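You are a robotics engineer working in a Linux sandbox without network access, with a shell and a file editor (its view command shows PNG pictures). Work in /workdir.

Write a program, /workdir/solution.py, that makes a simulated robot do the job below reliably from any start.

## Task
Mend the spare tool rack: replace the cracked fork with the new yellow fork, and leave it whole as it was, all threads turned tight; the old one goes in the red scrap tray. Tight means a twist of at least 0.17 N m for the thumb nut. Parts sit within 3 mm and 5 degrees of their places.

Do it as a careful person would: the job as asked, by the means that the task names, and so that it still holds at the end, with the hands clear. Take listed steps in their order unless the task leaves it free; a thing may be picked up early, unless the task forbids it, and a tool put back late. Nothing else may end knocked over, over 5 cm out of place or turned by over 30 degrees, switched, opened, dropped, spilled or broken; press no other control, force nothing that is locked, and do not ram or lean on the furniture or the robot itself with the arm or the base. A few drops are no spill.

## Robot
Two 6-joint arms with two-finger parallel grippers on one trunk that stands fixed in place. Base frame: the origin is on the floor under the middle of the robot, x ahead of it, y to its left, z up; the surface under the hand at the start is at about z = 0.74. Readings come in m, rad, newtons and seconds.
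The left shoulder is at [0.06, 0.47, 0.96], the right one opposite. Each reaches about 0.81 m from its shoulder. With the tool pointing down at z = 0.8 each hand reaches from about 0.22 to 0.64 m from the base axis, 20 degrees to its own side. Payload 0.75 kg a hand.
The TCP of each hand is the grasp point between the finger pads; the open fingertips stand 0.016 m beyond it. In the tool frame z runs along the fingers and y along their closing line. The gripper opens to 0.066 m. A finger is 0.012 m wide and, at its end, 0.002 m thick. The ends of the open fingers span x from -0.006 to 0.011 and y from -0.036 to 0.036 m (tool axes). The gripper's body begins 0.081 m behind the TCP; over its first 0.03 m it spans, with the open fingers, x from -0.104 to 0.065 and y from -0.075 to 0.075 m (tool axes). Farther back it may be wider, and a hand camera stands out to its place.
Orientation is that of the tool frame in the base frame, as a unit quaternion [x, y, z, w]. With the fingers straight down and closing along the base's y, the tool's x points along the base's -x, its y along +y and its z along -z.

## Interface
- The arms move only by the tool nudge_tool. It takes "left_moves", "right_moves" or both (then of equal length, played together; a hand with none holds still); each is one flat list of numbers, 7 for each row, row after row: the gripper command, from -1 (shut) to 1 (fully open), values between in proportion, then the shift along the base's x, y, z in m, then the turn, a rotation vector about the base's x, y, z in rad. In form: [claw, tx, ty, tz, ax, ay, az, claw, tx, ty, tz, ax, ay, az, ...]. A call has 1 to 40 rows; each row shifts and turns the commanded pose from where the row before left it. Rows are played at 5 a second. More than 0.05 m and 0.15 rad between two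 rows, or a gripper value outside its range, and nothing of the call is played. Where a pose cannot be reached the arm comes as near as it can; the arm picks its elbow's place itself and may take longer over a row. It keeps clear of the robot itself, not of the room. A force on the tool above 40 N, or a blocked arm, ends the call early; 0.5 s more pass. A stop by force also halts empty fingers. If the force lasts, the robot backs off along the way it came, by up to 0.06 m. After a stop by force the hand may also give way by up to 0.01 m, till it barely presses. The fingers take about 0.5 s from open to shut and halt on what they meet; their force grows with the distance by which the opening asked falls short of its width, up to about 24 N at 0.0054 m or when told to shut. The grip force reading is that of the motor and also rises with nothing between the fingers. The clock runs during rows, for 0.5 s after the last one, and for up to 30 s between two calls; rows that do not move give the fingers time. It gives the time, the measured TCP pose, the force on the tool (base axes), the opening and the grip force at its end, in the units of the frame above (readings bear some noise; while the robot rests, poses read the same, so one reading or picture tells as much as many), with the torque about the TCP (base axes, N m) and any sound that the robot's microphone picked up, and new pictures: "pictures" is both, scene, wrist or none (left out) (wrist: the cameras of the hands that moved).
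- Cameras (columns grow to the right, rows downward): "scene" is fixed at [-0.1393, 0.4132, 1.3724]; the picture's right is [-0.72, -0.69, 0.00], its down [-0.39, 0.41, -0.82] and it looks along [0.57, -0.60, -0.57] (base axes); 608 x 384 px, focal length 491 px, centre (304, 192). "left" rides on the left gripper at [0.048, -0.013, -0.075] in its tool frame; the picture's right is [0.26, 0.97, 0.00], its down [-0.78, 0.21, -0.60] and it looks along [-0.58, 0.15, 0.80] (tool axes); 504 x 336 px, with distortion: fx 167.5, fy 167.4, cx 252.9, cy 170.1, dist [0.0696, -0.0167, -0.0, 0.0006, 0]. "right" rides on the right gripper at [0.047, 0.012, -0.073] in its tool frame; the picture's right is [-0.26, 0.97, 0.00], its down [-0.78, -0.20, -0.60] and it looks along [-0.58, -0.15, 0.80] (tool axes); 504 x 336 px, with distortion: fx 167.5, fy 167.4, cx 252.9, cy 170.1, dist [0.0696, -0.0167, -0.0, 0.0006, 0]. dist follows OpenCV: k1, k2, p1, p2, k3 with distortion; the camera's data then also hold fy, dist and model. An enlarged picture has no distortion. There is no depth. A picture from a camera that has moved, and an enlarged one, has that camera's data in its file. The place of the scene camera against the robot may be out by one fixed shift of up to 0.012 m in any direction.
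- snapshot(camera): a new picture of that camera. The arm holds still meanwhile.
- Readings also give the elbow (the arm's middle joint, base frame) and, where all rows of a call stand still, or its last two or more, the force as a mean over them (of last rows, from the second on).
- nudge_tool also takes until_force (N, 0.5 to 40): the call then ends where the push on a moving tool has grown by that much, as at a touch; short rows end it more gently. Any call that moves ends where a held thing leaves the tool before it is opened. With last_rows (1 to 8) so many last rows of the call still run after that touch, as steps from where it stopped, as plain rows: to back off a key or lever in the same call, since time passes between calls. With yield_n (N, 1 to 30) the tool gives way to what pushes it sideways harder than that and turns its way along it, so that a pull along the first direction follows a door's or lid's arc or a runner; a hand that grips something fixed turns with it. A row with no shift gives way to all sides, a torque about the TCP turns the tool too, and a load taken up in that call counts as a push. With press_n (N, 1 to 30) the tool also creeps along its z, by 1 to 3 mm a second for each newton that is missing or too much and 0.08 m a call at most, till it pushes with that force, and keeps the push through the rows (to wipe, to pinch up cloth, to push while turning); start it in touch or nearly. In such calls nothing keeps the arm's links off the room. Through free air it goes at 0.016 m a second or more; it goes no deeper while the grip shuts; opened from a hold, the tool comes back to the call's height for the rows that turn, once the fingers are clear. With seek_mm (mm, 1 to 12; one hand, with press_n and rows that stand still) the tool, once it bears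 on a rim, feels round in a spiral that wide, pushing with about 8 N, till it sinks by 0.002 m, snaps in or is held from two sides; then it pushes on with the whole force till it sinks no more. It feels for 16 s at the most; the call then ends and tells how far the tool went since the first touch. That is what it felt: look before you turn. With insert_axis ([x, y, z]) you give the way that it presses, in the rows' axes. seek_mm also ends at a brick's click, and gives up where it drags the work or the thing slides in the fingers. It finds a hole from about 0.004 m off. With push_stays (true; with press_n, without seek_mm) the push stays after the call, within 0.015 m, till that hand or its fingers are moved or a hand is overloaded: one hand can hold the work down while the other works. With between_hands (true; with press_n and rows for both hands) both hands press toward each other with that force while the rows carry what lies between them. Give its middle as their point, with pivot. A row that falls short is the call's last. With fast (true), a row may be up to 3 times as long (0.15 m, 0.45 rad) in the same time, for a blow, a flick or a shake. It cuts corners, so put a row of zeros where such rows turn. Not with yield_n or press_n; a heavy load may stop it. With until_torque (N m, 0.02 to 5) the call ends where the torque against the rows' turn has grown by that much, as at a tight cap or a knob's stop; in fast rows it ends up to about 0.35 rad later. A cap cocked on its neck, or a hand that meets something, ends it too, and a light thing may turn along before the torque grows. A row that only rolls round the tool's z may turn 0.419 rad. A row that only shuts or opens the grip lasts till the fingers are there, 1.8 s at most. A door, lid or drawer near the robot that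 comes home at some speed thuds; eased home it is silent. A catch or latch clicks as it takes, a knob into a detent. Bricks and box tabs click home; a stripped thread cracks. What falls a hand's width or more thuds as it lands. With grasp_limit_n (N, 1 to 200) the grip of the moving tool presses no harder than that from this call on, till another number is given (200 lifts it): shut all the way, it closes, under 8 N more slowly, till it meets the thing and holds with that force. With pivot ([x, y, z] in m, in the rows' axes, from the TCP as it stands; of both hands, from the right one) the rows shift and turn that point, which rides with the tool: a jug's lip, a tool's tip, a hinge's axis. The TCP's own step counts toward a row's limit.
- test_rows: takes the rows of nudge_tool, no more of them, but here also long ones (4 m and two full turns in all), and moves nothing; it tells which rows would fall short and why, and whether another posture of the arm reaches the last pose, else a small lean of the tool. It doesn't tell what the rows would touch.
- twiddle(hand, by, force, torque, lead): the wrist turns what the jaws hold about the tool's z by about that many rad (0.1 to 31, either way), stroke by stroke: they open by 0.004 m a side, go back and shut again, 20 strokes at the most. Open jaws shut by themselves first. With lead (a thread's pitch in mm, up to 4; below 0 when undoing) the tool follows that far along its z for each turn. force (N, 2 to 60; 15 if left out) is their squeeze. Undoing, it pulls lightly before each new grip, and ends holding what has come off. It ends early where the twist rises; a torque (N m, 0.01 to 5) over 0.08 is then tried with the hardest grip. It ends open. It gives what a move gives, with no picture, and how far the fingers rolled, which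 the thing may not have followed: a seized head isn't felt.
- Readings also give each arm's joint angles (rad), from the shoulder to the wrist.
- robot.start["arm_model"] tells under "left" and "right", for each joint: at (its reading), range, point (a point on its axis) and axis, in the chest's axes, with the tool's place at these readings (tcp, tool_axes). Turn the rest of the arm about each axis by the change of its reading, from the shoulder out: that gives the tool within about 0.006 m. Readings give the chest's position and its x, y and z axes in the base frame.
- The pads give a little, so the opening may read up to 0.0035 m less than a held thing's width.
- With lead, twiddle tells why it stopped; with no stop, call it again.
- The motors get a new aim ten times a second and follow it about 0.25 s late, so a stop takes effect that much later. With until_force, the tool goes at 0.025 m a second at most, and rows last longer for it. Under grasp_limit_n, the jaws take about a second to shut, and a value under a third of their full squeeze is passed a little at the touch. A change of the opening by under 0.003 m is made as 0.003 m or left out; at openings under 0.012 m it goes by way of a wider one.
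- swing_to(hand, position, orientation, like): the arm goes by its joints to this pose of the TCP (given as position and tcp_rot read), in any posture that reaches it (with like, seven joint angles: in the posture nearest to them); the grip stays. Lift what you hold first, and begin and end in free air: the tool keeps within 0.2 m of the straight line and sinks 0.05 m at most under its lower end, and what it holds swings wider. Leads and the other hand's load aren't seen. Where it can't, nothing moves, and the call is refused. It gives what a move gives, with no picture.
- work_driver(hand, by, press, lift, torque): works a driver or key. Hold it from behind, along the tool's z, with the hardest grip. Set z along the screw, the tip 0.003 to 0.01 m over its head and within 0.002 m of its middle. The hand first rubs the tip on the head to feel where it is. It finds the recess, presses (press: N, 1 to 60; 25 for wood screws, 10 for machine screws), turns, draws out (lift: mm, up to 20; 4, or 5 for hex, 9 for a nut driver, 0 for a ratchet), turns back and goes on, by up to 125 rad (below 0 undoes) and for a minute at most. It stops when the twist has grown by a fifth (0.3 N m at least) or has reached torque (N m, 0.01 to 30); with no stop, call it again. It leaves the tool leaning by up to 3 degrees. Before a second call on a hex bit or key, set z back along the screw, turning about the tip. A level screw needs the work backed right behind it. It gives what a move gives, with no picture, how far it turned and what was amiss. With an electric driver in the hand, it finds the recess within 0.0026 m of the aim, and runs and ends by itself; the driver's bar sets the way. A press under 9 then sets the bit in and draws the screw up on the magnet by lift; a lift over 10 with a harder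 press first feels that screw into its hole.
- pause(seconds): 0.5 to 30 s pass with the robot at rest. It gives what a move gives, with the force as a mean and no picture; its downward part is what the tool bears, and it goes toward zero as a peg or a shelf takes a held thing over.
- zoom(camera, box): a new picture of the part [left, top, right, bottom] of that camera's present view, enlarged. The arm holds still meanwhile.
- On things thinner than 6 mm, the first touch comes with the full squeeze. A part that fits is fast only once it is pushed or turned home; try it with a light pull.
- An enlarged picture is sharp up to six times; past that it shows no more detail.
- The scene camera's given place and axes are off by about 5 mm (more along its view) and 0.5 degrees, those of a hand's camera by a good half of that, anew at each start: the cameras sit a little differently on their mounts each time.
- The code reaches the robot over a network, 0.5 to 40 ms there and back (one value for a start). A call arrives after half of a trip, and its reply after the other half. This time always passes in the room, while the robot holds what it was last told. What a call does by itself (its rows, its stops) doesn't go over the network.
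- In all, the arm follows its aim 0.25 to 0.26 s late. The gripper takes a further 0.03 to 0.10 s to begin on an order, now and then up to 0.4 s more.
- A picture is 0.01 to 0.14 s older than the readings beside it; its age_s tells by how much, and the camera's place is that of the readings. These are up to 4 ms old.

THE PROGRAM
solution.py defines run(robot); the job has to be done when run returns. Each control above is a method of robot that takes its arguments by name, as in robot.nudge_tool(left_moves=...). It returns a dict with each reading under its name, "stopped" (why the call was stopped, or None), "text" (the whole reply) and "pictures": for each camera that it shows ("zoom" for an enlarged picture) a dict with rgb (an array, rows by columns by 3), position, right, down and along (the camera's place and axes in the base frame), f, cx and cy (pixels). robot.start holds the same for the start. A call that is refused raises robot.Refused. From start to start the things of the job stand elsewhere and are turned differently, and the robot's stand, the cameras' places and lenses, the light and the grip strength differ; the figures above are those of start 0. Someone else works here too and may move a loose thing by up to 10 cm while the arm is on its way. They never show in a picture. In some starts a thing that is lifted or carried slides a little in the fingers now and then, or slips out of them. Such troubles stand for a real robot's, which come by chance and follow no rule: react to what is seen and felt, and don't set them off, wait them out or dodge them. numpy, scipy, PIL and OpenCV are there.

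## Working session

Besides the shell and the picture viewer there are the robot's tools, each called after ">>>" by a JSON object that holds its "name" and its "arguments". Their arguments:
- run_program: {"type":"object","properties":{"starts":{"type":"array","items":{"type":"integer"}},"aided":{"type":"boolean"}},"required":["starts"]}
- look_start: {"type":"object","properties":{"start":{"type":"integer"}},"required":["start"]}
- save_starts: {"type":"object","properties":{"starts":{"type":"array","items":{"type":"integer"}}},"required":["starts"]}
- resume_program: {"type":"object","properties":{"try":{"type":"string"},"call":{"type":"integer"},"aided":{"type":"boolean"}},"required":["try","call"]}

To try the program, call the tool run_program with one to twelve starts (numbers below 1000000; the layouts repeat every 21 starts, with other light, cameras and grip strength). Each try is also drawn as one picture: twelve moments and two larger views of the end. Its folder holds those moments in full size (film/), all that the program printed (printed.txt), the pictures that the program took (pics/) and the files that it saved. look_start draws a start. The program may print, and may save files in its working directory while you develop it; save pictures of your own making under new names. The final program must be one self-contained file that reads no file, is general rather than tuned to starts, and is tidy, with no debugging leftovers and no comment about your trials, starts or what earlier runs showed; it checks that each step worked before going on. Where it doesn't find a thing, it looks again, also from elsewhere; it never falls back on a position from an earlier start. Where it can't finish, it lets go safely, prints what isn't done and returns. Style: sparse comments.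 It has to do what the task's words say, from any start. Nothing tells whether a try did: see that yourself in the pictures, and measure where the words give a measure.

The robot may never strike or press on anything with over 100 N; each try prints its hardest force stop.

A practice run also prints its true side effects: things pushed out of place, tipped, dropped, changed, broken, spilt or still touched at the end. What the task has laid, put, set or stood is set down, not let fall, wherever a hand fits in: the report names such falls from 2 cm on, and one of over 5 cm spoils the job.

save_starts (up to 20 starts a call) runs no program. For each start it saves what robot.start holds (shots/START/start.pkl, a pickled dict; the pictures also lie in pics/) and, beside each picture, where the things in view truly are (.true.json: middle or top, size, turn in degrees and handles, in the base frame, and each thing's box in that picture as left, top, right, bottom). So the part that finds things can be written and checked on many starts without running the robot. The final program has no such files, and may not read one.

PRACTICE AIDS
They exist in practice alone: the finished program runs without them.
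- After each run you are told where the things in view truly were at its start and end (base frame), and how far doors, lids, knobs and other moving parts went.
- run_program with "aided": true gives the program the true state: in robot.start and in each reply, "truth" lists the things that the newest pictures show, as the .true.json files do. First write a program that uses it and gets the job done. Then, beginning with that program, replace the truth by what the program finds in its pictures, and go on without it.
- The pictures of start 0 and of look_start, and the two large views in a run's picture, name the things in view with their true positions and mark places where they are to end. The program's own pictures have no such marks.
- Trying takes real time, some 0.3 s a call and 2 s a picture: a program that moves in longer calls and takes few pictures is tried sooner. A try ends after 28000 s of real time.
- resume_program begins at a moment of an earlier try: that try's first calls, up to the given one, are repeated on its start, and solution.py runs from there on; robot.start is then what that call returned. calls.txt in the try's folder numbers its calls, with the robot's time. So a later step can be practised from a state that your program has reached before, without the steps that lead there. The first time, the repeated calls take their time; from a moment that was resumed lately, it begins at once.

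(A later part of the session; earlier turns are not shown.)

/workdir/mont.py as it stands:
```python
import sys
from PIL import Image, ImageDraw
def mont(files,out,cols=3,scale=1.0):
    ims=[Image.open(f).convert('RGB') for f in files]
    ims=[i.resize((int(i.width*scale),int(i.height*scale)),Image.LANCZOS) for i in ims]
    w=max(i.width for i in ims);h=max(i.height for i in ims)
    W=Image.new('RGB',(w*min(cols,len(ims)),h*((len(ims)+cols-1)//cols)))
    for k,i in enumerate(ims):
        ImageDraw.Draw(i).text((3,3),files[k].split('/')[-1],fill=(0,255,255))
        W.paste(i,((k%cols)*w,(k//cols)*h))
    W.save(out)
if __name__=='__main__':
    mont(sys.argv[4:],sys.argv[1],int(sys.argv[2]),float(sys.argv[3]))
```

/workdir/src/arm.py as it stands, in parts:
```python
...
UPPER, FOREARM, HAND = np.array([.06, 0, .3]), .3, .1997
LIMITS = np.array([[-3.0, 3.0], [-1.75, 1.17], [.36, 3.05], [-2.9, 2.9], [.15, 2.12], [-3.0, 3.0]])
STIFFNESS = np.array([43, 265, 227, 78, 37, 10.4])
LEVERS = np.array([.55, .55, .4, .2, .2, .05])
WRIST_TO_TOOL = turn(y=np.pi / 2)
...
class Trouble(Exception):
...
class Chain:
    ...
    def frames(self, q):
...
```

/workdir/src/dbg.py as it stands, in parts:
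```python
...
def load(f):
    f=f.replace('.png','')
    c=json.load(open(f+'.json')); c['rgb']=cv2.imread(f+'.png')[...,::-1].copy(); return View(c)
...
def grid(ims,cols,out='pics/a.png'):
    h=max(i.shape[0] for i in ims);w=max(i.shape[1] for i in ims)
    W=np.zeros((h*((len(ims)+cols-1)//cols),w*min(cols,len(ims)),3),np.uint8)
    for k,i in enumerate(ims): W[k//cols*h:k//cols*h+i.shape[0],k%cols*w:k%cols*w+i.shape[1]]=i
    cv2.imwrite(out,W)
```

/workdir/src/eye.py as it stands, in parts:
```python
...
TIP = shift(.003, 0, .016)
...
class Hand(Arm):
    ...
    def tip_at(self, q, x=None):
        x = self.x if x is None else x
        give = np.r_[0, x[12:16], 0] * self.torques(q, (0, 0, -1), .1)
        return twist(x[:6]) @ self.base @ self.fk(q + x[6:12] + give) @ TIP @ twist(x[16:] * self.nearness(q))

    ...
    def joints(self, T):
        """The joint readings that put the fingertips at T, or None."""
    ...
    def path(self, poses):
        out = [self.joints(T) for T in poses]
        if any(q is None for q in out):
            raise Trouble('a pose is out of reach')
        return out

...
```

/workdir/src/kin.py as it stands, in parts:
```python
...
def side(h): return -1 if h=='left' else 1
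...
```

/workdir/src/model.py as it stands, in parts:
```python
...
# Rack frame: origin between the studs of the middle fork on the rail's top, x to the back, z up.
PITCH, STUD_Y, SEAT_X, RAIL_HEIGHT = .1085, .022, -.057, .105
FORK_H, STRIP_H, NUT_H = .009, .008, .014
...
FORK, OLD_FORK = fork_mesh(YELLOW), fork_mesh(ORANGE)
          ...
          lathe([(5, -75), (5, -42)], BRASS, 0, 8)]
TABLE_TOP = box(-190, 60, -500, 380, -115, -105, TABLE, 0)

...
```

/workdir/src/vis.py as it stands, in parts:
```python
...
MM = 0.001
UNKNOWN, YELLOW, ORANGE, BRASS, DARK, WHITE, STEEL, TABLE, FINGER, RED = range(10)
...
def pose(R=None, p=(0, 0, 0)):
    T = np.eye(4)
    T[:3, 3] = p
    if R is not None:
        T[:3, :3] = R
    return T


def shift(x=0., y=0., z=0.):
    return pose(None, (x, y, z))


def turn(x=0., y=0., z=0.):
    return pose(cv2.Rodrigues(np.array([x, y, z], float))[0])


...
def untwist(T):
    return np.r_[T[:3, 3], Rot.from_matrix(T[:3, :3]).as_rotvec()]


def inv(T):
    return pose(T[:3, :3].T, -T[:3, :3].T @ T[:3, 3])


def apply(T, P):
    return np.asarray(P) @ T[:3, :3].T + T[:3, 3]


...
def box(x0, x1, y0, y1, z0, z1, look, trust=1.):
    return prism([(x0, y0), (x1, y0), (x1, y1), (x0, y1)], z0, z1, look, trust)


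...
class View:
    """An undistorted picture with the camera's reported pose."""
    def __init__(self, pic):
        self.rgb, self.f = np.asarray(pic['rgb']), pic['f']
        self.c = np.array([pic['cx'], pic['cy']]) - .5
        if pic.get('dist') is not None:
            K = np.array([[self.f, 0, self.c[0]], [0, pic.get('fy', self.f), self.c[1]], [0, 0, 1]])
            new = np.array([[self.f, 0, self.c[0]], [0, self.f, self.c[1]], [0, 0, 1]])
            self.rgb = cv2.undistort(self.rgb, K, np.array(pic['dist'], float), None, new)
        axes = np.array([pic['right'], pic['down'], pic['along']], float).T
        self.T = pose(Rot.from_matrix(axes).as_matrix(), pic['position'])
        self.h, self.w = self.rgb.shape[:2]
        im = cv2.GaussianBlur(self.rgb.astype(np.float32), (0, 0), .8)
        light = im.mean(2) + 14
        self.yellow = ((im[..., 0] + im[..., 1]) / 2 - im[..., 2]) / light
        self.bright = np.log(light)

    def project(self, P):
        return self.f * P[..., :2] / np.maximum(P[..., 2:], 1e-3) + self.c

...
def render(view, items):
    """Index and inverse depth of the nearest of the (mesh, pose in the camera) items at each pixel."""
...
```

```bash
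cd /workdir; cat solution.py | sed -n '/^def run/,$p'; ls shots/0 shots/0/pics; cat shots/0/pics/*scene*.true.json | head -c 3000; ls runs/014_start1 runs/014_start1/pics; ls /tmp/*.py
```

```text
def run(robot):
    rack,rig=begin(robot); L,R=rig.hands
    take_holder(rig,R)
    a=L; parts=rack_parts(fork=OLD_FORK,holder=False)
    a.move(tool((-.1,.03,.13),-10,30)); print(a.locate(parts))
    z=.026
    def at(al,rho,z,t=25): return tool((0,.022,z),al,t)@turn(z=-np.radians(rho))@shift(z=.003)
    a.move(at(-10,0,.06),width=.032); print(a.locate(parts)); a.settle(at(-10,0,.04)); print(a.locate(parts)); a.settle(at(-10,0,z))
    last=-90; cur=(-10,0)
    def arc(p,q,z):
        n=int((abs(p[0]-q[0])+abs(p[1]-q[1]))/8.2)+1
        return a.path([at(p[0]+(q[0]-p[0])*k/n,p[1]+(q[1]-p[1])*k/n,z) for k in range(1,n+1)])
    plan=[(0,45,.018)]*4+[(0,60,.018)]*4+[(18,0,.018)]*3+[(15,35,.018)]*3+[(0,60,0)]*3+[(0,60,.018)]*22
    for i,(A,Rr,w) in enumerate(plan):
        s,e=(-10-A,-Rr),(-10+A,Rr)
        a.follow(arc(cur,s,z) if cur!=s else a.path([at(*s,z)]),width=.032,rest=1); o0=off(a,at(*s,z))
        r=[t for t in robot.snapshot(camera='left')['truth'] if t['name']=='thumb nut' and abs(apply(inv(rack),t['centre'])[1]-.022)<.02]
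        if not r: break
        r=r[0]; c=apply(inv(rack),r['centre']); print('   turned',(r['yaw']-last)%360,c*1000,r['tilt']); last=r['yaw']; z=c[2]+.002
        if r['tilt']>20: break
        t0=rig.reply['time_s']; a.follow(arc(s,e,z),width=w,rest=1); cur=e
        print(i,A,Rr,o0[:17],'end',off(a,at(*e,z)),a.width,round(rig.reply['time_s']-t0,1),end='')
    print(things(robot,rack,'holder',-.15,cam='right',r=.07))
shots/0:
pics
start.pkl

shots/0/pics:
000_left.json
000_left.png
000_left.true.json
000_right.json
000_right.png
000_right.true.json
000_scene.json
000_scene.png
000_scene.true.json
{"time_s": 0.0, "things": [{"name": "yellow fork", "centre": [0.447, 0.111, 0.849], "size": [0.064, 0.086, 0.009], "yaw": 90.0, "tilt": 0, "foot_top_z": [0.845, 0.854], "box": [139, 217, 201, 259]}, {"name": "clamp strip", "centre": [0.465, 0.111, 0.858], "size": [0.062, 0.018, 0.008], "yaw": -90.0, "tilt": 0, "foot_top_z": [0.854, 0.862], "box": [144, 219, 173, 239]}, {"name": "spare tool holder", "centre": [0.408, 0.111, 0.849], "size": [0.047, 0.042, 0.158], "yaw": -90.0, "tilt": 180, "foot_top_z": [0.77, 0.928], "box": [169, 205, 200, 283]}, {"name": "yellow fork", "centre": [0.34, 0.101, 0.744], "size": [0.064, 0.086, 0.009], "yaw": 54.0, "tilt": 0, "foot_top_z": [0.74, 0.749], "box": [202, 286, 244, 331]}, {"name": "clamp strip", "centre": [0.465, 0.003, 0.858], "size": [0.062, 0.018, 0.008], "yaw": -90.0, "tilt": 0, "foot_top_z": [0.854, 0.862], "box": [198, 192, 228, 210]}, {"name": "spare tool holder", "centre": [0.408, 0.003, 0.849], "size": [0.047, 0.042, 0.158], "yaw": -90.0, "tilt": 180, "foot_top_z": [0.77, 0.928], "box": [222, 177, 250, 252]}, {"name": "yellow fork", "centre": [0.447, -0.106, 0.849], "size": [0.064, 0.086, 0.009], "yaw": 90.0, "tilt": 0, "foot_top_z":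 [0.845, 0.854], "box": [239, 167, 293, 200]}, {"name": "clamp strip", "centre": [0.465, -0.106, 0.858], "size": [0.062, 0.018, 0.008], "yaw": -90.0, "tilt": 0, "foot_top_z": [0.854, 0.862], "box": [244, 168, 274, 185]}, {"name": "spare tool holder", "centre": [0.408, -0.106, 0.849], "size": [0.047, 0.042, 0.158], "yaw": -90.0, "tilt": 180, "foot_top_z": [0.77, 0.928], "box": [268, 153, 293, 225]}, {"name": "thumb nut", "centre": [0.465, 0.134, 0.869], "size": [0.022, 0.022, 0.014], "yaw": -90.0, "tilt": 0, "foot_top_z": [0.862, 0.876], "box": [143, 220, 158, 233]}, {"name": "thumb nut", "centre": [0.465, 0.09, 0.869], "size": [0.022, 0.022, 0.014], "yaw": -90.0, "tilt": 0, "foot_top_z": [0.862, 0.876], "box": [166, 208, 175, 221]}, {"name": "thumb nut", "centre": [0.465, 0.025, 0.869], "size": [0.022, 0.022, 0.014], "yaw": -90.0, "tilt": 0, "foot_top_z": [0.862, 0.876], "box": [198, 193, 211, 205]}, {"name": "thumb nut", "centre": [0.465, -0.019, 0.869], "size": [0.022, 0.022, 0.014], "yaw": -90.0, "tilt": 0, "foot_top_z": [0.862, 0.876], "box": [218, 183, 230, 194]}, {"name": "thumb nut", "centre": [0.465, -0.083, 0.869], "size": [0.022, 0.022, 0.014], "yaw": -90.0, "tilt": 0, "foot_top_z": [0.862, 0.876], "box": [245, 169, 256, 180]}, {"name": "thumb nut", "centre": [0.465, -0.127, 0.869], "size": [0.022, 0.022, 0.014], "yaw": -90.0, "tilt": 0, "foot_top_z": [0.862, 0.876], "box": [262, 160, 273, 171]}, {"name": "cracked fork", "centre": [0.447, 0.003, 0.849], "size": [0.064, 0.086, 0.009], "yaw": 90.0, "tilt": 0, "foot_top_z": [0.845, 0.854], "box": [193, 190, 251, 227]}]}runs/014_start1:
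calls.txt
film
film.png
pics
printed.txt
solution.py

runs/014_start1/pics:
000_left.json
000_left.png
000_right.json
000_right.png
000_scene.json
000_scene.png
002_zoom.json
002_zoom.png
004_zoom.json
004_zoom.png
007_zoom.json
007_zoom.png
009_zoom.json
009_zoom.png
013_zoom.json
013_zoom.png
026_zoom.json
026_zoom.png
028_zoom.json
028_zoom.png
034_zoom.json
034_zoom.png
042_left.json
042_left.png
046_left.json
046_left.png
050_left.json
050_left.png
054_left.json
054_left.png
058_left.json
058_left.png
062_left.json
062_left.png
066_left.json
066_left.png
070_left.json
070_left.png
074_left.json
074_left.png
077_left.json
077_left.png
081_left.json
081_left.png
085_left.json
085_left.png
089_left.json
089_left.png
093_left.json
093_left.png
097_left.json
097_left.png
101_left.json
101_left.png
105_left.json
105_left.png
109_left.json
109_left.png
112_left.json
112_left.png
116_left.json
116_left.png
120_left.json
120_left.png
123_left.json
123_left.png
128_left.json
128_left.png
132_left.json
132_left.png
135_left.json
135_left.png
139_left.json
139_left.png
143_left.json
143_left.png
144_right.json
144_right.png
/tmp/an.py
/tmp/an1.py
/tmp/an10.py
/tmp/an11.py
/tmp/an12.py
/tmp/an2.py
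/tmp/an3.py
/tmp/an4.py
/tmp/an5.py
/tmp/an6.py
/tmp/an7.py
/tmp/an8.py
/tmp/an9.py
/tmp/head.py
/tmp/main.py
/tmp/rect.py
/tmp/t.py
```

View /workdir/start0/pics/000_scene.png

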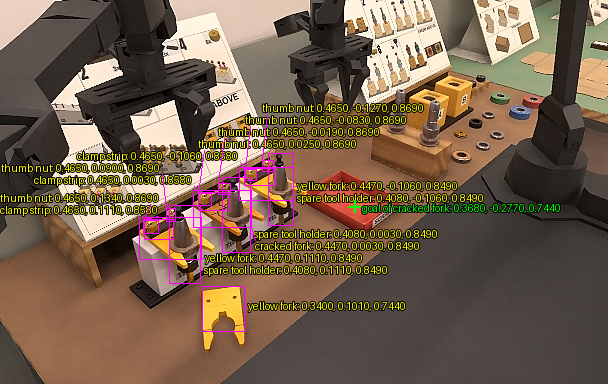

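```bash
cd /workdir; python3 mont.py pics/a.png 3 0.85 runs/014_start1/pics/007_zoom.png runs/014_start1/pics/013_zoom.png runs/014_start1/pics/026_zoom.png runs/014_start1/pics/028_zoom.png runs/014_start1/pics/034_zoom.png runs/014_start1/pics/143_left.png; cat runs/014_start1/printed.txt | head -60; cat runs/014_start1/pics/026_zoom.json
```

```text
True
True
0.7380548144554936 0.692491630798661 0.0302 [-0.4  0.2  0.1] [0.1 0.1 0.2]
[-51.2  14.1  -0.4] [-0.  -0.   2.3]
[-86.1  -2.9 -26.8] [-2.1  0.7 -0.1] [ -2.1  68.2 -14.    3.3  -3.4  -2.2]
0.8788536691272252
0.8195602729340409
0.7945988055050637
   turned 0.0 [ 0. 22. 24.] 0
0 0 45 [-0.   0.5 -1.5]  end [-0.6  0.7  1.6] [ 0.3  0.2 -0.2] 0.0213 3.7   turned 55.0 [ 0. 22. 24.] 0
1 0 45 [-1.3  0.6 -1.8]  end [-0.6  0.7  2.1] [ 0.1  0.  -0.4] 0.0213 3.8   turned 92.0 [ 0. 22. 24.] 0
2 0 45 [-1.1  0.5 -2.7]  end [-0.1  0.8  1.3] [ 0.2  0.3 -0.1] 0.0213 3.8   turned 88.0 [ 0. 22. 25.] 0
3 0 45 [-0.9  0.3 -2.5]  end [-0.6  0.8  1.5] [0.2 0.1 0. ] 0.0213 3.8   turned 92.0 [ 0. 22. 25.] 0
4 0 60 [ 0.3  1.2 -1.8]  end [-0.2  1.6  2.1] [ 0.4  0.2 -0.3] 0.0213 4.6   turned 104.0 [ 0. 22. 25.] 0
5 0 60 [ 0.1  0.3 -1.8]  end [0.7 2.1 0.5] [ 0.2  0.2 -0. ] 0.0216 4.6   turned 133.0 [ 0. 22. 25.] 0
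6 0 60 [-0.5  1.  -1.6]  end [1.  3.  2.5] [0.3 0.  0.4] 0.0213 4.6   turned 93.0 [ 0. 22. 26.] 0
7 0 60 [ 0.3  0.2 -1.9]  end [0.5 1.9 0.4] [ 0.3  0.2 -0.1] 0.0216 4.6   turned 132.0 [ 0. 22. 26.] 0
8 18 0 [ 0.5 -1.5  1. ]  end [ 0.4  0.5 -0.1] [-0.   0.2 -0.1] 0.0211 2.3   turned 36.0 [ 0. 22. 26.] 0
9 18 0 [ 0.4 -2.   0.9]  end [ 0.5  0.4 -0.2] [ 0.3 -0.2 -0.2] 0.0211 2.4   turned 35.0 [ 0. 22. 26.] 0
10 18 0 [ 0.  -2.1  2. ]  end [1.1 0.5 1. ] [-0.  -0.1 -0. ] 0.02 2.4   turned 26.0 [ 0. 22. 26.] 0
11 15 35 [ 1.1 -2.   0.2]  end [-1.  -0.7 -3.9] [ 0.5  0.3 -0.5] 0.0213 4.1   turned 72.0 [ 0. 22. 27.] 0
12 15 35 [ 0.1 -2.6  0.4]  end [ 0.8  1.5 -1.5] [ 0.5 -0.1 -0.2] 0.0213 4.0   turned 91.0 [ 0. 22. 27.] 0
13 15 35 [-0.6 -2.9 -0.2]  end [ 0.9  1.4 -1.5] [ 0.7 -0.  -0.2] 0.0213 4.0   turned 90.0 [ 0. 22. 27.] 0
14 0 60 [-0.  -1.9  0.3]  end [1.  3.2 3.5] [ 0.3 -0.1  0.1] 0.0203 4.3   turned 101.0 [ 0. 22. 27.] 0
15 0 60 [-0.3 -0.9 -2.5]  end [1.  1.9 0.4] [0.5 0.  0.1] 0.0213 4.6   turned 134.0 [ 0. 22. 28.] 0
16 0 60 [ 0.9 -0.7 -3. ]  end [ 1.1  2.  -1. ] [ 0.7 -0.  -0.1] 0.0213 4.6   turned 135.0 [ 0. 22. 28.] 0
17 0 60 [ 0.5 -1.4 -2.2]  end [4.4 5.9 3. ] [ 0.7 -0.3  0. ] 0.0211 4.6   turned 87.0 [ 0. 22. 28.] 0
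18 0 60 [ 0.5 -2.3 -2.3]  end [3.1 5.2 3.2] [ 0.4 -0.2  0.7] 0.0211 4.5   turned 91.0 [ 0. 22. 29.] 0
19 0 60 [ 1.  -1.3 -3.2]  end [3.7 5.6 2. ] [0.7 0.  0.4] 0.0213 4.7   turned 89.0 [ 0. 22. 29.] 0
20 0 60 [ 0.8 -1.1 -3. ]  end [3.3 4.2 0.2] [0.7 0.  0.4] 0.0216 4.6   turned 90.0 [ 0. 22. 29.] 0
left hand: stopped in row 18 (left hand): the held thing left the tool; the commanded pose is now the measured one
21 0 60 [ 1.5 -2.3 -2.8]  end [10.4  8.5  2.8] [ 3.4 -1.1 -5.1] 0.0173 5.3   turned 43.0 [ 0. 22. 29.] 0
22 0 60 [ 0.3  0.4 -1.8]  end [0.5 1.8 2.5] [ 0.4  0.1 -0.2] 0.0213 4.6   turned 97.0 [ 0. 22. 29.] 0
23 0 60 [-1.  -0.  -1.7]  end [-2.2 -0.3  3.8] [-0.1  0.3  0.3] 0.0203 5.2   turned 137.0 [ 0. 22. 30.] 0
24 0 60 [-0.9  0.  -1.4]  end [-0.5  1.   0.6] [ 0.3  0.2 -0.1] 0.0213 4.4   turned 132.0 [ 0. 22. 30.] 0
25 0 60 [-1.3 -0.1 -2.9]  end [-0.7  3.  -0.7] [0.4 0.5 0.6] 0.02 4.3   turned 135.0 [-1. 24. 31.] 23
['[-157. -149.  -12.] yaw -94.0 tilt 180', '[ -57. -109.    4.] yaw -90.0 tilt 180']
{"position": [0.2804, 0.1354, 1.0319], "right": [-0.0479, 0.9907, -0.1276], "down": [0.4027, 0.1361, 0.9052], "along": [0.914, -0.008, -0.4055], "f": 224.8, "cx": 253.3, "cy": 205.4, "age_s": 0.021}
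```

View /workdir/pics/a.png

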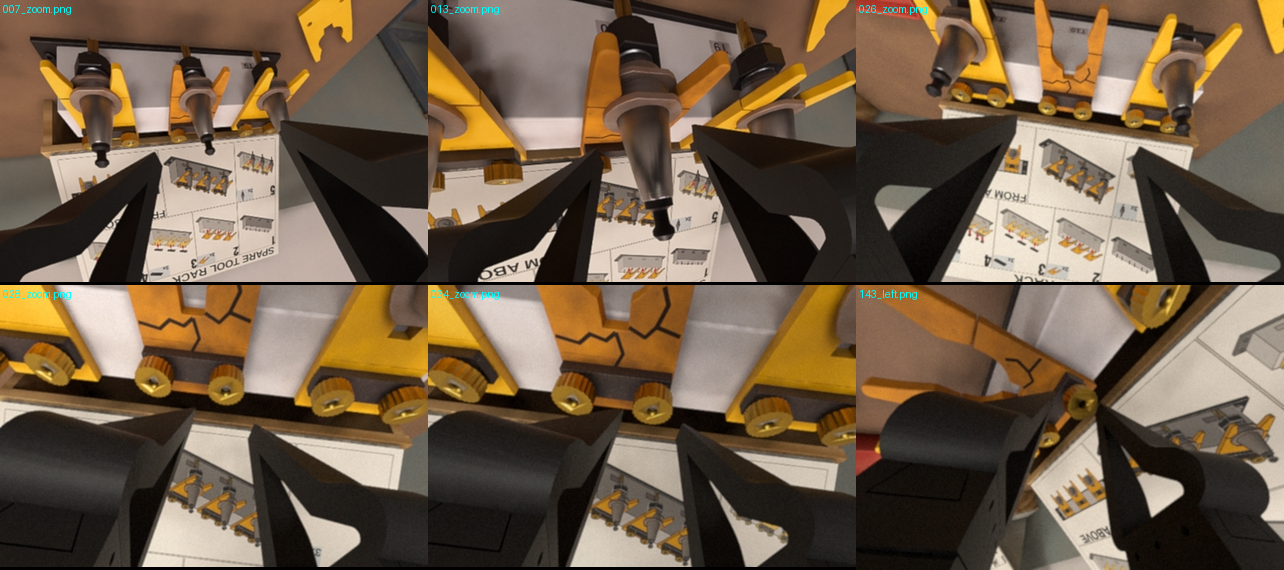

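```bash
cd /workdir
cat > /tmp/t.py <<'E'
import sys; sys.path.insert(0,'src')
import pickle
from dbg import *
def truerack(s):
    for c in ('scene','left','right'):
        for t in json.load(open(f'shots/{s}/pics/000_{c}.true.json'))['things']:
            if t['name']=='cracked fork': return pose(None,t['centre'])@turn(z=np.radians(t['yaw']-90))@shift(.018,0,-.004)
ims=[]
for s in (0,7,5,6,16,19):
    v=load(f'shots/{s}/pics/000_scene'); R=truerack(s); C=inv(R)@v.T
    X,Y=np.meshgrid(np.arange(.1,-.36,-.002),np.arange(.55,-.6,-.002),indexing='ij')
    uv=v.project(apply(inv(C),np.stack([X,Y,np.full_like(X,-.105)],-1))).astype(np.float32)
    im=cv2.remap(v.rgb,uv[...,0],uv[...,1],cv2.INTER_LINEAR)[...,::-1].copy()
    for x in (0,-.1,-.2,-.3): im[int((.1-x)/.002),::4]=(255,255,0)
    for y in np.arange(-.5,.51,.1): im[::4,int(round((.55-y)/.002))]=(255,255,0)
    ims.append(im); print(s,v.T[:3,3])
grid(ims,2)
st=pickle.load(open('shots/0/start.pkl','rb'))
print(st.keys()); print([ (j['range']) for j in st['arm_model']['left']['joints']] if 'joints' in st['arm_model']['left'] else st['arm_model']['left'])
E
python3 /tmp/t.py
```

```text
0 [-0.1393  0.4132  1.3724]
7 [0.2007 0.6407 1.341 ]
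5 [0.2218 0.6998 1.3419]
6 [0.1581 0.54   1.428 ]
16 [-0.2549  0.1977  1.6202]
19 [-0.104   0.1401  2.043 ]
dict_keys(['stopped', 'text', 'time_s', 'left_position', 'left_tcp_rot', 'left_ft_force', 'left_torque', 'left_width', 'left_grasp_force', 'left_joint angles', 'left_elbow', 'right_position', 'right_tcp_rot', 'right_ft_force', 'right_torque', 'right_width', 'right_grasp_force', 'right_joint angles', 'right_elbow', 'chest position', 'chest axes', 'pictures', 'arm_model'])
{'at': [0.87633, 0.13823, 0.00017, 1.33919, 0.00349, 1.67517, 0.87493], 'range': [[-3.05433, 3.05433], [-1.81514, 1.22173], [0.0, 0.0], [0.03491, 3.10669], [-3.05433, 3.05433], [-1.8326, 2.19911], [-3.05433, 3.05433]], 'point': [[0.06, 0.47, -0.048], [0.06, 0.47, 0.0], [0.06, 0.47, 0.0], [0.1242, 0.3929, 0.2889], [0.2516, 0.2399, 0.3076], [0.3153, 0.1634, 0.3169], [0.3143, 0.164, 0.2122]], 'axis': [[0.0, 0.0, -1.0], [0.7684, 0.6399, 0.0], [0.0, 0.0, 0.0], [0.7684, 0.6399, 0.0], [-0.6371, 0.7651, -0.0932], [0.7686, 0.6397, -0.0034], [0.0097, -0.0063, 0.9999]], 'slides': [False, False, False, False, False, False, False], 'tcp': [0.3135, 0.1646, 0.1172], 'tool_axes': [[-1.0, 0.001, 0.0089], [0.001, 1.0, 0.0063], [-0.0089, 0.0063, -0.9999]]}
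```

View /workdir/pics/a.png

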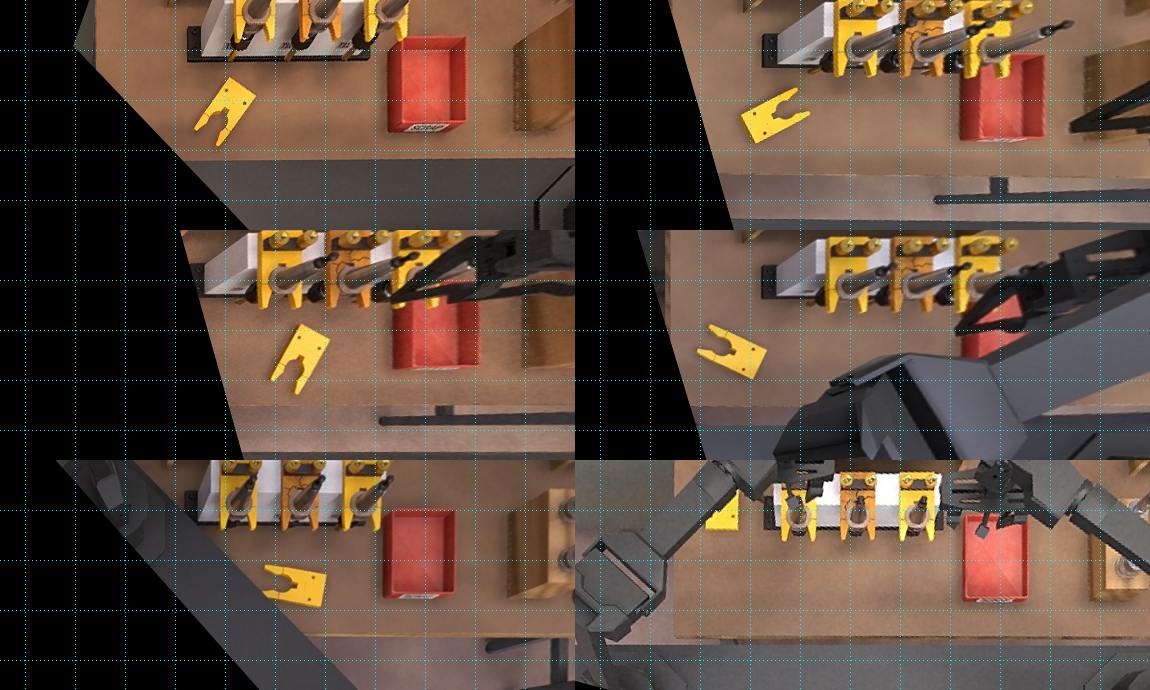

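```bash
cd /workdir
python3 - <<'E'
import re
s=open('src/vis.py').read()
s=s.replace("""        self.bright = np.log(light)
""","""        self.red = (im[..., 0] - im[..., 1]) / light
        self.bright = np.log(light)
""")
open('src/vis.py','w').write(s)
s=open('src/model.py').read()
s=s.replace("PITCH, STUD_Y, SEAT_X, RAIL_HEIGHT = .1085, .022, -.057, .105","PITCH, STUD_Y, SEAT_X, TABLE_Z = .1085, .022, -.057, -.105")
s=s.replace("TABLE_TOP = box(-190, 60, -500, 380, -115, -105, TABLE, 0)","""TABLE_TOP = box(-250, 60, -700, 350, -200, -105, TABLE, 0)
TRAY = [box(-79, 79, -61, 61, 0, 2, RED), box(-79, -75, -61, 61, 0, 25, RED), box(75, 79, -61, 61, 0, 25, RED),
        box(-79, 79, -61, -57, 0, 25, RED), box(-79, 79, 57, 61, 0, 25, RED)]""")
open('src/model.py','w').write(s)
E
cat > src/find.py <<'E'
from model import *

CELL = .0025


def likeness(view, look, hidden):
    """How much each pixel looks like the material rather than like the table, from 0 to 1."""
    if look == RED:
        like = (view.red - .55) / .3
    elif look == DARK:
        table = ~hidden & (view.yellow > .2) & (view.yellow < .7)
        level = np.median(view.bright[table]) if table.any() else 0
        like = np.minimum((level - view.bright - .15) / .3, (.45 - view.yellow) / .15)
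    else:
        like = np.minimum((view.yellow - .6) / .25, (1. - view.red) / .2)
    return (np.clip(like, 0, 1) * ~hidden).astype(np.float32)


def stencil(parts, yaw):
    """Kernel that weighs the parts, seen from above, against a band around them."""
    size = int(max(np.linalg.norm(apply(L, m.verts)[:, :2], axis=1).max() for m, L in parts) / CELL) + 6
    inner = np.zeros((2 * size + 1,) * 2, np.uint8)
    for mesh, L in parts:
        P = apply(turn(z=yaw) @ L, mesh.verts)[:, :2] / CELL + size
        for face in mesh.faces:
            cv2.fillPoly(inner, [np.round(P[face] * 16).astype(np.int32)], 1, shift=4)
    band = cv2.dilate(inner, np.ones((9, 9), np.uint8)) - inner
    inner = cv2.erode(inner, np.ones((2, 2), np.uint8))
    return (inner / inner.sum() - band / band.sum()).astype(np.float32)


def candidates(view, C, parts, z, area, yaws, others=()):
    """Scores and poses, best first, at which level parts with their base at height z match the picture."""
    index, _ = render(view, [(m, inv(C) @ L) for m, L in others])
    hidden = cv2.dilate((index >= 0).astype(np.uint8), np.ones((7, 7), np.uint8)) > 0
    xs, ys = np.arange(*area[:2], CELL), np.arange(*area[2:], CELL)
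    height = z + .6 * max(m.verts[:, 2].max() for m, _ in parts)
    P = apply(inv(C), np.stack([*np.meshgrid(xs, ys), np.full((len(ys), len(xs)), height)], -1))
    uv = np.clip(view.project(P), -10, 2000).astype(np.float32)
    plan = cv2.remap(likeness(view, parts[0][0].look, hidden), uv[..., 0], uv[..., 1], cv2.INTER_LINEAR)
    scores = np.array([cv2.filter2D(plan, -1, stencil(parts, yaw), borderType=cv2.BORDER_CONSTANT) for yaw in yaws])
    best, out = scores.max(0), []
    for _ in range(3):
        j, i = np.unravel_index(best.argmax(), best.shape)
        out.append((best[j, i], shift(xs[i], ys[j], z) @ turn(z=yaws[scores[:, j, i].argmax()])))
        best[max(j - 8, 0):j + 9, max(i - 8, 0):i + 9] = -1
    return out


def redness(view, C, T):
    """Median redness of the plate of a fork at T."""
    spots = np.array([(x, y, FORK_H) for x in (-.034, -.028, -.022, -.016) for y in (-.026, -.019, -.012, .012, .019, .026)])
    uv = view.project(apply(inv(C) @ T, spots))
    red, yellow = (map_coordinates(im, uv.T[::-1], order=1, mode='constant') for im in (view.red, view.yellow))
    return np.median(red[yellow > .6]) if (yellow > .6).sum() > 3 else np.nan
E
cat > src/plan.py <<'E'
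from eye import *


def shell(x0, x1, y0, y1, z0, z1, step=16):
    """Points on the surface of a box given in mm."""
    axes = [np.linspace(a, b, int((b - a) / step) + 2) for a, b in ((x0, x1), (y0, y1), (z0, z1))]
    P = np.stack(np.meshgrid(*axes), -1).reshape(-1, 3)
    return P[((P == (x0, y0, z0)) | (P == (x1, y1, z1))).any(1)] * MM


BODY = np.concatenate([shell(-25, 31, -75, 75, -124, -97), shell(-115, -25, -24, 24, -166, -108, 20),
                       shell(31, 62, -26, 26, -116, -86, 12), shell(-35, 35, -35, 35, -250, -124, 30)])
FINGER_POINTS = np.concatenate([shell(-10, 7, 1, 9, -15, -15), shell(-16, 10, 3, 16, -30, -30),
                                shell(-26, 25, 4, 27, -97, -54, 22)])
# The instruction board behind the rack and the neighbouring job to its right.
KEEP_OUT = [(box(0, 100, -220, 220, -130, 350, UNKNOWN), shift(.076) @ turn(y=.48)),
            (box(55, 200, -220, 220, -105, -40, UNKNOWN), np.eye(4)),
            (box(-250, 300, -900, -470, -105, 30, UNKNOWN), np.eye(4))]
PLATFORM = box(-300, 185, -800, 800, 0, 835, UNKNOWN)


def points_of(parts):
    """Points on the bounding boxes of (mesh, pose) parts."""
    return np.concatenate([np.zeros((0, 3))] + [
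        apply(L, shell(*np.c_[m.verts.min(0), m.verts.max(0)].ravel() / MM)) for m, L in parts])


class Room:
    """Obstacles as boxes, and an arm's distance from them."""

    def __init__(self, parts):
        low, high = (np.array([f(m.verts, axis=0) for m, _ in parts]) for f in (np.min, np.max))
        back = np.array([inv(L) for _, L in parts])
        self.axes = back[:, :3, :3].reshape(-1, 3).T.astype(np.float32)
        self.offset = (back[:, :3, 3] - (low + high) / 2).ravel().astype(np.float32)
        self.half = ((high - low) / 2).ravel().astype(np.float32)

    def distance(self, P):
        d = (np.abs(P.astype(np.float32) @ self.axes + self.offset) - self.half).reshape(len(P), -1, 3)
        outside = np.maximum(d, 0)
        return np.sqrt(np.einsum('ijk,ijk->ij', outside, outside).min(1, initial=1))

    def clearance(self, hand, q, width, extra=()):
        """Least distance of the hand, its forearm and extra points of the hand from the obstacles."""
        T, F = hand.tip_at(q), hand.frames(q)
        jaw = FINGER_POINTS + (0, width / 2, 0)
        P = apply(T, np.concatenate([BODY, jaw, jaw * (1, -1, 1), np.reshape(extra, (-1, 3))]))
        forearm = apply(T @ inv(F[5] @ shift(HAND) @ WRIST_TO_TOOL @ TIP), np.linspace(F[2][:3, 3], F[3][:3, 3], 8))
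        d = self.distance(np.concatenate([P, forearm]))
        return min(d[:-8].min(), d[-8:].min() - .04)

    def rate(self, hand, poses, width):
        """Above 0 if the hand can take all these poses; 1 if it does so with ease."""
        score = 1.
        for T in poses:
            q = hand.joints(T)
            if q is None:
                return 0.
            score = min(score, (q[2] - LIMITS[2, 0]) / .2, (q - LIMITS[:, 0]).min() / .2, (LIMITS[:, 1] - q).min() / .2,
                        (self.clearance(hand, q, width) - .003) / .01)
            if score <= 0:
                return 0.
        return score

    def route(self, hand, T, width, extra=()):
        """Joint path to T that keeps clear, by way of higher poses nearer to the robot if need be."""
        start, goal = hand.tip, hand.path([T])[0]
        tips = np.array([(x, y * (width / 2 + .002), 0) for x in (-.005, .005) for y in (-1, 1)])
        extra = np.concatenate([tips, np.reshape(extra, (-1, 3))])
        need = min(.015, *[self.clearance(hand, q, width, extra) - .002 for q in (hand.q, goal)])
        lift = lambda A, x, z: hand.joints(shift(min(x - A[0, 3], 0), 0, max(z - A[2, 3], 0)) @ A)
        best = 0., None
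        for x, z in [(1, -1)] + [(x, z) for z in (-.03, .03, .08, .13, .18) for x in (1, -.15, -.2)]:
            for top in (0, 1):
                stops = [hand.q, lift(start, x, z * top - (1 - top)), lift(start, x, z), lift(T, x, z),
                         lift(T, x, z * top - (1 - top)), goal]
                path = joint_path([q for q in stops if q is not None])
                room = 1.
                for q in path[1::2]:
                    room = min(room, self.clearance(hand, q, width, extra))
                    if room <= best[0] and room < need:
                        break
                if room >= need:
                    return path
                best = max(best, (room, path), key=lambda pair: pair[0])
        if best[0] < .004:
            raise Trouble('there is no free way')
        return best[1]


def joint_path(stops, step=.025):
    path = []
    for a, b in zip(stops, stops[1:]):
        length = max(np.linalg.norm((b - a) * LEVERS), abs(b - a).max() * step / .12)
        if length > 1e-4:
            path += list(np.linspace(a, b, int(length / step) + 2)[1:])
    return path or stops[-1:]
E
sed -i 's/\[\.36, 3\.05\]/[.58, 3.0]/' src/arm.py; grep -n LIMITS src/arm.py
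cat > /tmp/t.py <<'E'
import sys; sys.path.insert(0,'src')
import pickle,time
from dbg import *
from find import *
from arm import *
from eye import TIP
np.set_printoptions(precision=1,suppress=True)
def truerack(s):
    for c in ('scene','left','right'):
        for t in json.load(open(f'shots/{s}/pics/000_{c}.true.json'))['things']:
            if t['name']=='cracked fork': return pose(None,t['centre'])@turn(z=np.radians(t['yaw']-90))@shift(.018,0,-.004)
forks=[(FORK,shift(0,k*PITCH)) for k in (-1,0,1)]
for s in range(20):
    st=pickle.load(open(f'shots/{s}/start.pkl','rb')); R=truerack(s); out=[]
    for c in ('left','right'):
        v=View(st['pictures'][c]); t0=time.time()
        cs=candidates(v,v.T,forks,.845,(.15,.75,-.45,.55),np.radians(np.arange(-70,71,4)))
        sc,T=cs[0]; d=untwist(inv(R)@T)
        out.append('%.2f/%.2f %s %4.0f red %s'%(sc,cs[1][0],d[:2]*1000,np.degrees(d[5]),np.array([redness(v,v.T,T@L) for _,L in forks])*100))
    print(s,' | '.join(out),round(time.time()-t0,1))
E
python3 /tmp/t.py
```

```text
6:LIMITS = np.array([[-3.0, 3.0], [-1.75, 1.17], [.58, 3.0], [-2.9, 2.9], [.15, 2.12], [-3.0, 3.0]])
0 0.19/0.13 [ 2.5 -5.5]   -6 red [20.4  nan 34.1] | 0.17/0.14 [  0. -13.]    6 red [20.9  nan 19.3] 0.3
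1 0.18/0.18 [  0. 102.]   -6 red [45.3 29.1  nan] | 0.33/0.23 [0.  4.5]    6 red [33.8  nan 29.9] 0.2
2 0.21/0.20 [  2.5 117. ]    2 red [47.2 29.3 10.6] | 0.18/0.16 [5. 7.]    6 red [35.3  nan  nan] 0.2
3 0.12/0.12 [2.5 4.5]   -6 red [ nan 42.4 37.6] | 0.16/0.16 [ 55.  -95.5]    2 red [ nan 37.8 46.2] 0.2
4 0.17/0.16 [15.  84.5]   -2 red [58.8 49.1  nan] | 0.19/0.16 [25.   9.5]    2 red [27.3  nan 31.5] 0.3
5 0.14/0.12 [ -7.5 -15.5]   -6 red [25.8  nan 24.8] | 0.10/0.09 [22.5 12. ]   -2 red [40.6  nan  nan] 0.2
6 0.13/0.12 [ 22.5 -25.5]  -14 red [ nan  nan 30.8] | 0.39/0.30 [-7.5  9.5]    6 red [29.  47.  35.2] 0.2
7 0.11/0.11 [ 50.  -20.5]    2 red [ nan 50.2 40.9] | 0.15/0.15 [  17.5 -115.5]   -2 red [ nan 33.8 47. ] 0.3
8 0.23/0.19 [20.  -0.5]    2 red [ 3.   nan 34.4] | 0.35/0.28 [-10.   -5.5]    2 red [28.5 51.9 37.3] 0.3
9 0.00/0.00 [-365. -453.]  -70 red [nan nan nan] | 0.13/0.12 [-2.5 14.5]    6 red [22.8  nan  nan] 0.2
10 0.16/0.13 [-15.  -8.]   -2 red [18.4  nan 25.6] | 0.26/0.21 [-2.5 -5.5]    2 red [16.6 48.5 12. ] 0.2
11 0.21/0.17 [ -2.5 -15.5]   -6 red [15.8  nan 32.6] | 0.21/0.21 [-60.  129.5]   62 red [ nan  nan 36.9] 0.2
12 0.26/0.24 [-7.5 12. ]   -2 red [21.5 50.6 22.8] | 0.25/0.23 [-57.5  92. ]   30 red [47.3 20.9 26.7] 0.2
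13 0.12/0.11 [22.5 17. ]    2 red [ nan 46.8 27.7] | 0.21/0.19 [-15.   2.]    2 red [19.8  nan 22.9] 0.2
14 0.22/0.21 [ 10.  -20.5]   -2 red [23.9  nan 28.6] | 0.30/0.24 [  7.5 -10.5]    2 red [32.7  nan 27.6] 0.3
15 0.16/0.14 [-2.5 22. ]   -2 red [15.9 47.2 33.2] | 0.13/0.10 [-10. -28.]   22 red [52.6 41.3 50.7] 0.3
16 0.38/0.34 [0. 6.]   -3 red [ nan 60.  49.3] | 0.08/0.08 [-185.6 -713.5]  -23 red [ nan 44.3  nan] 0.2
17 0.17/0.17 [17.5 99.5]    2 red [ nan 41.1  nan] | 0.30/0.24 [0.  9.5]    6 red [29.2  nan 29.8] 0.3
18 0.00/0.00 [-365. -453.]  -70 red [nan nan nan] | 0.07/0.06 [-17.5 -28. ]   18 red [21.8  nan 43.8] 0.2
19 0.39/0.33 [ 2.5 -0.5]   -2 red [27.  47.8 33.4] | 0.13/0.13 [-15.   -0.5]    2 red [ 9.8  nan 15.4] 0.3
```

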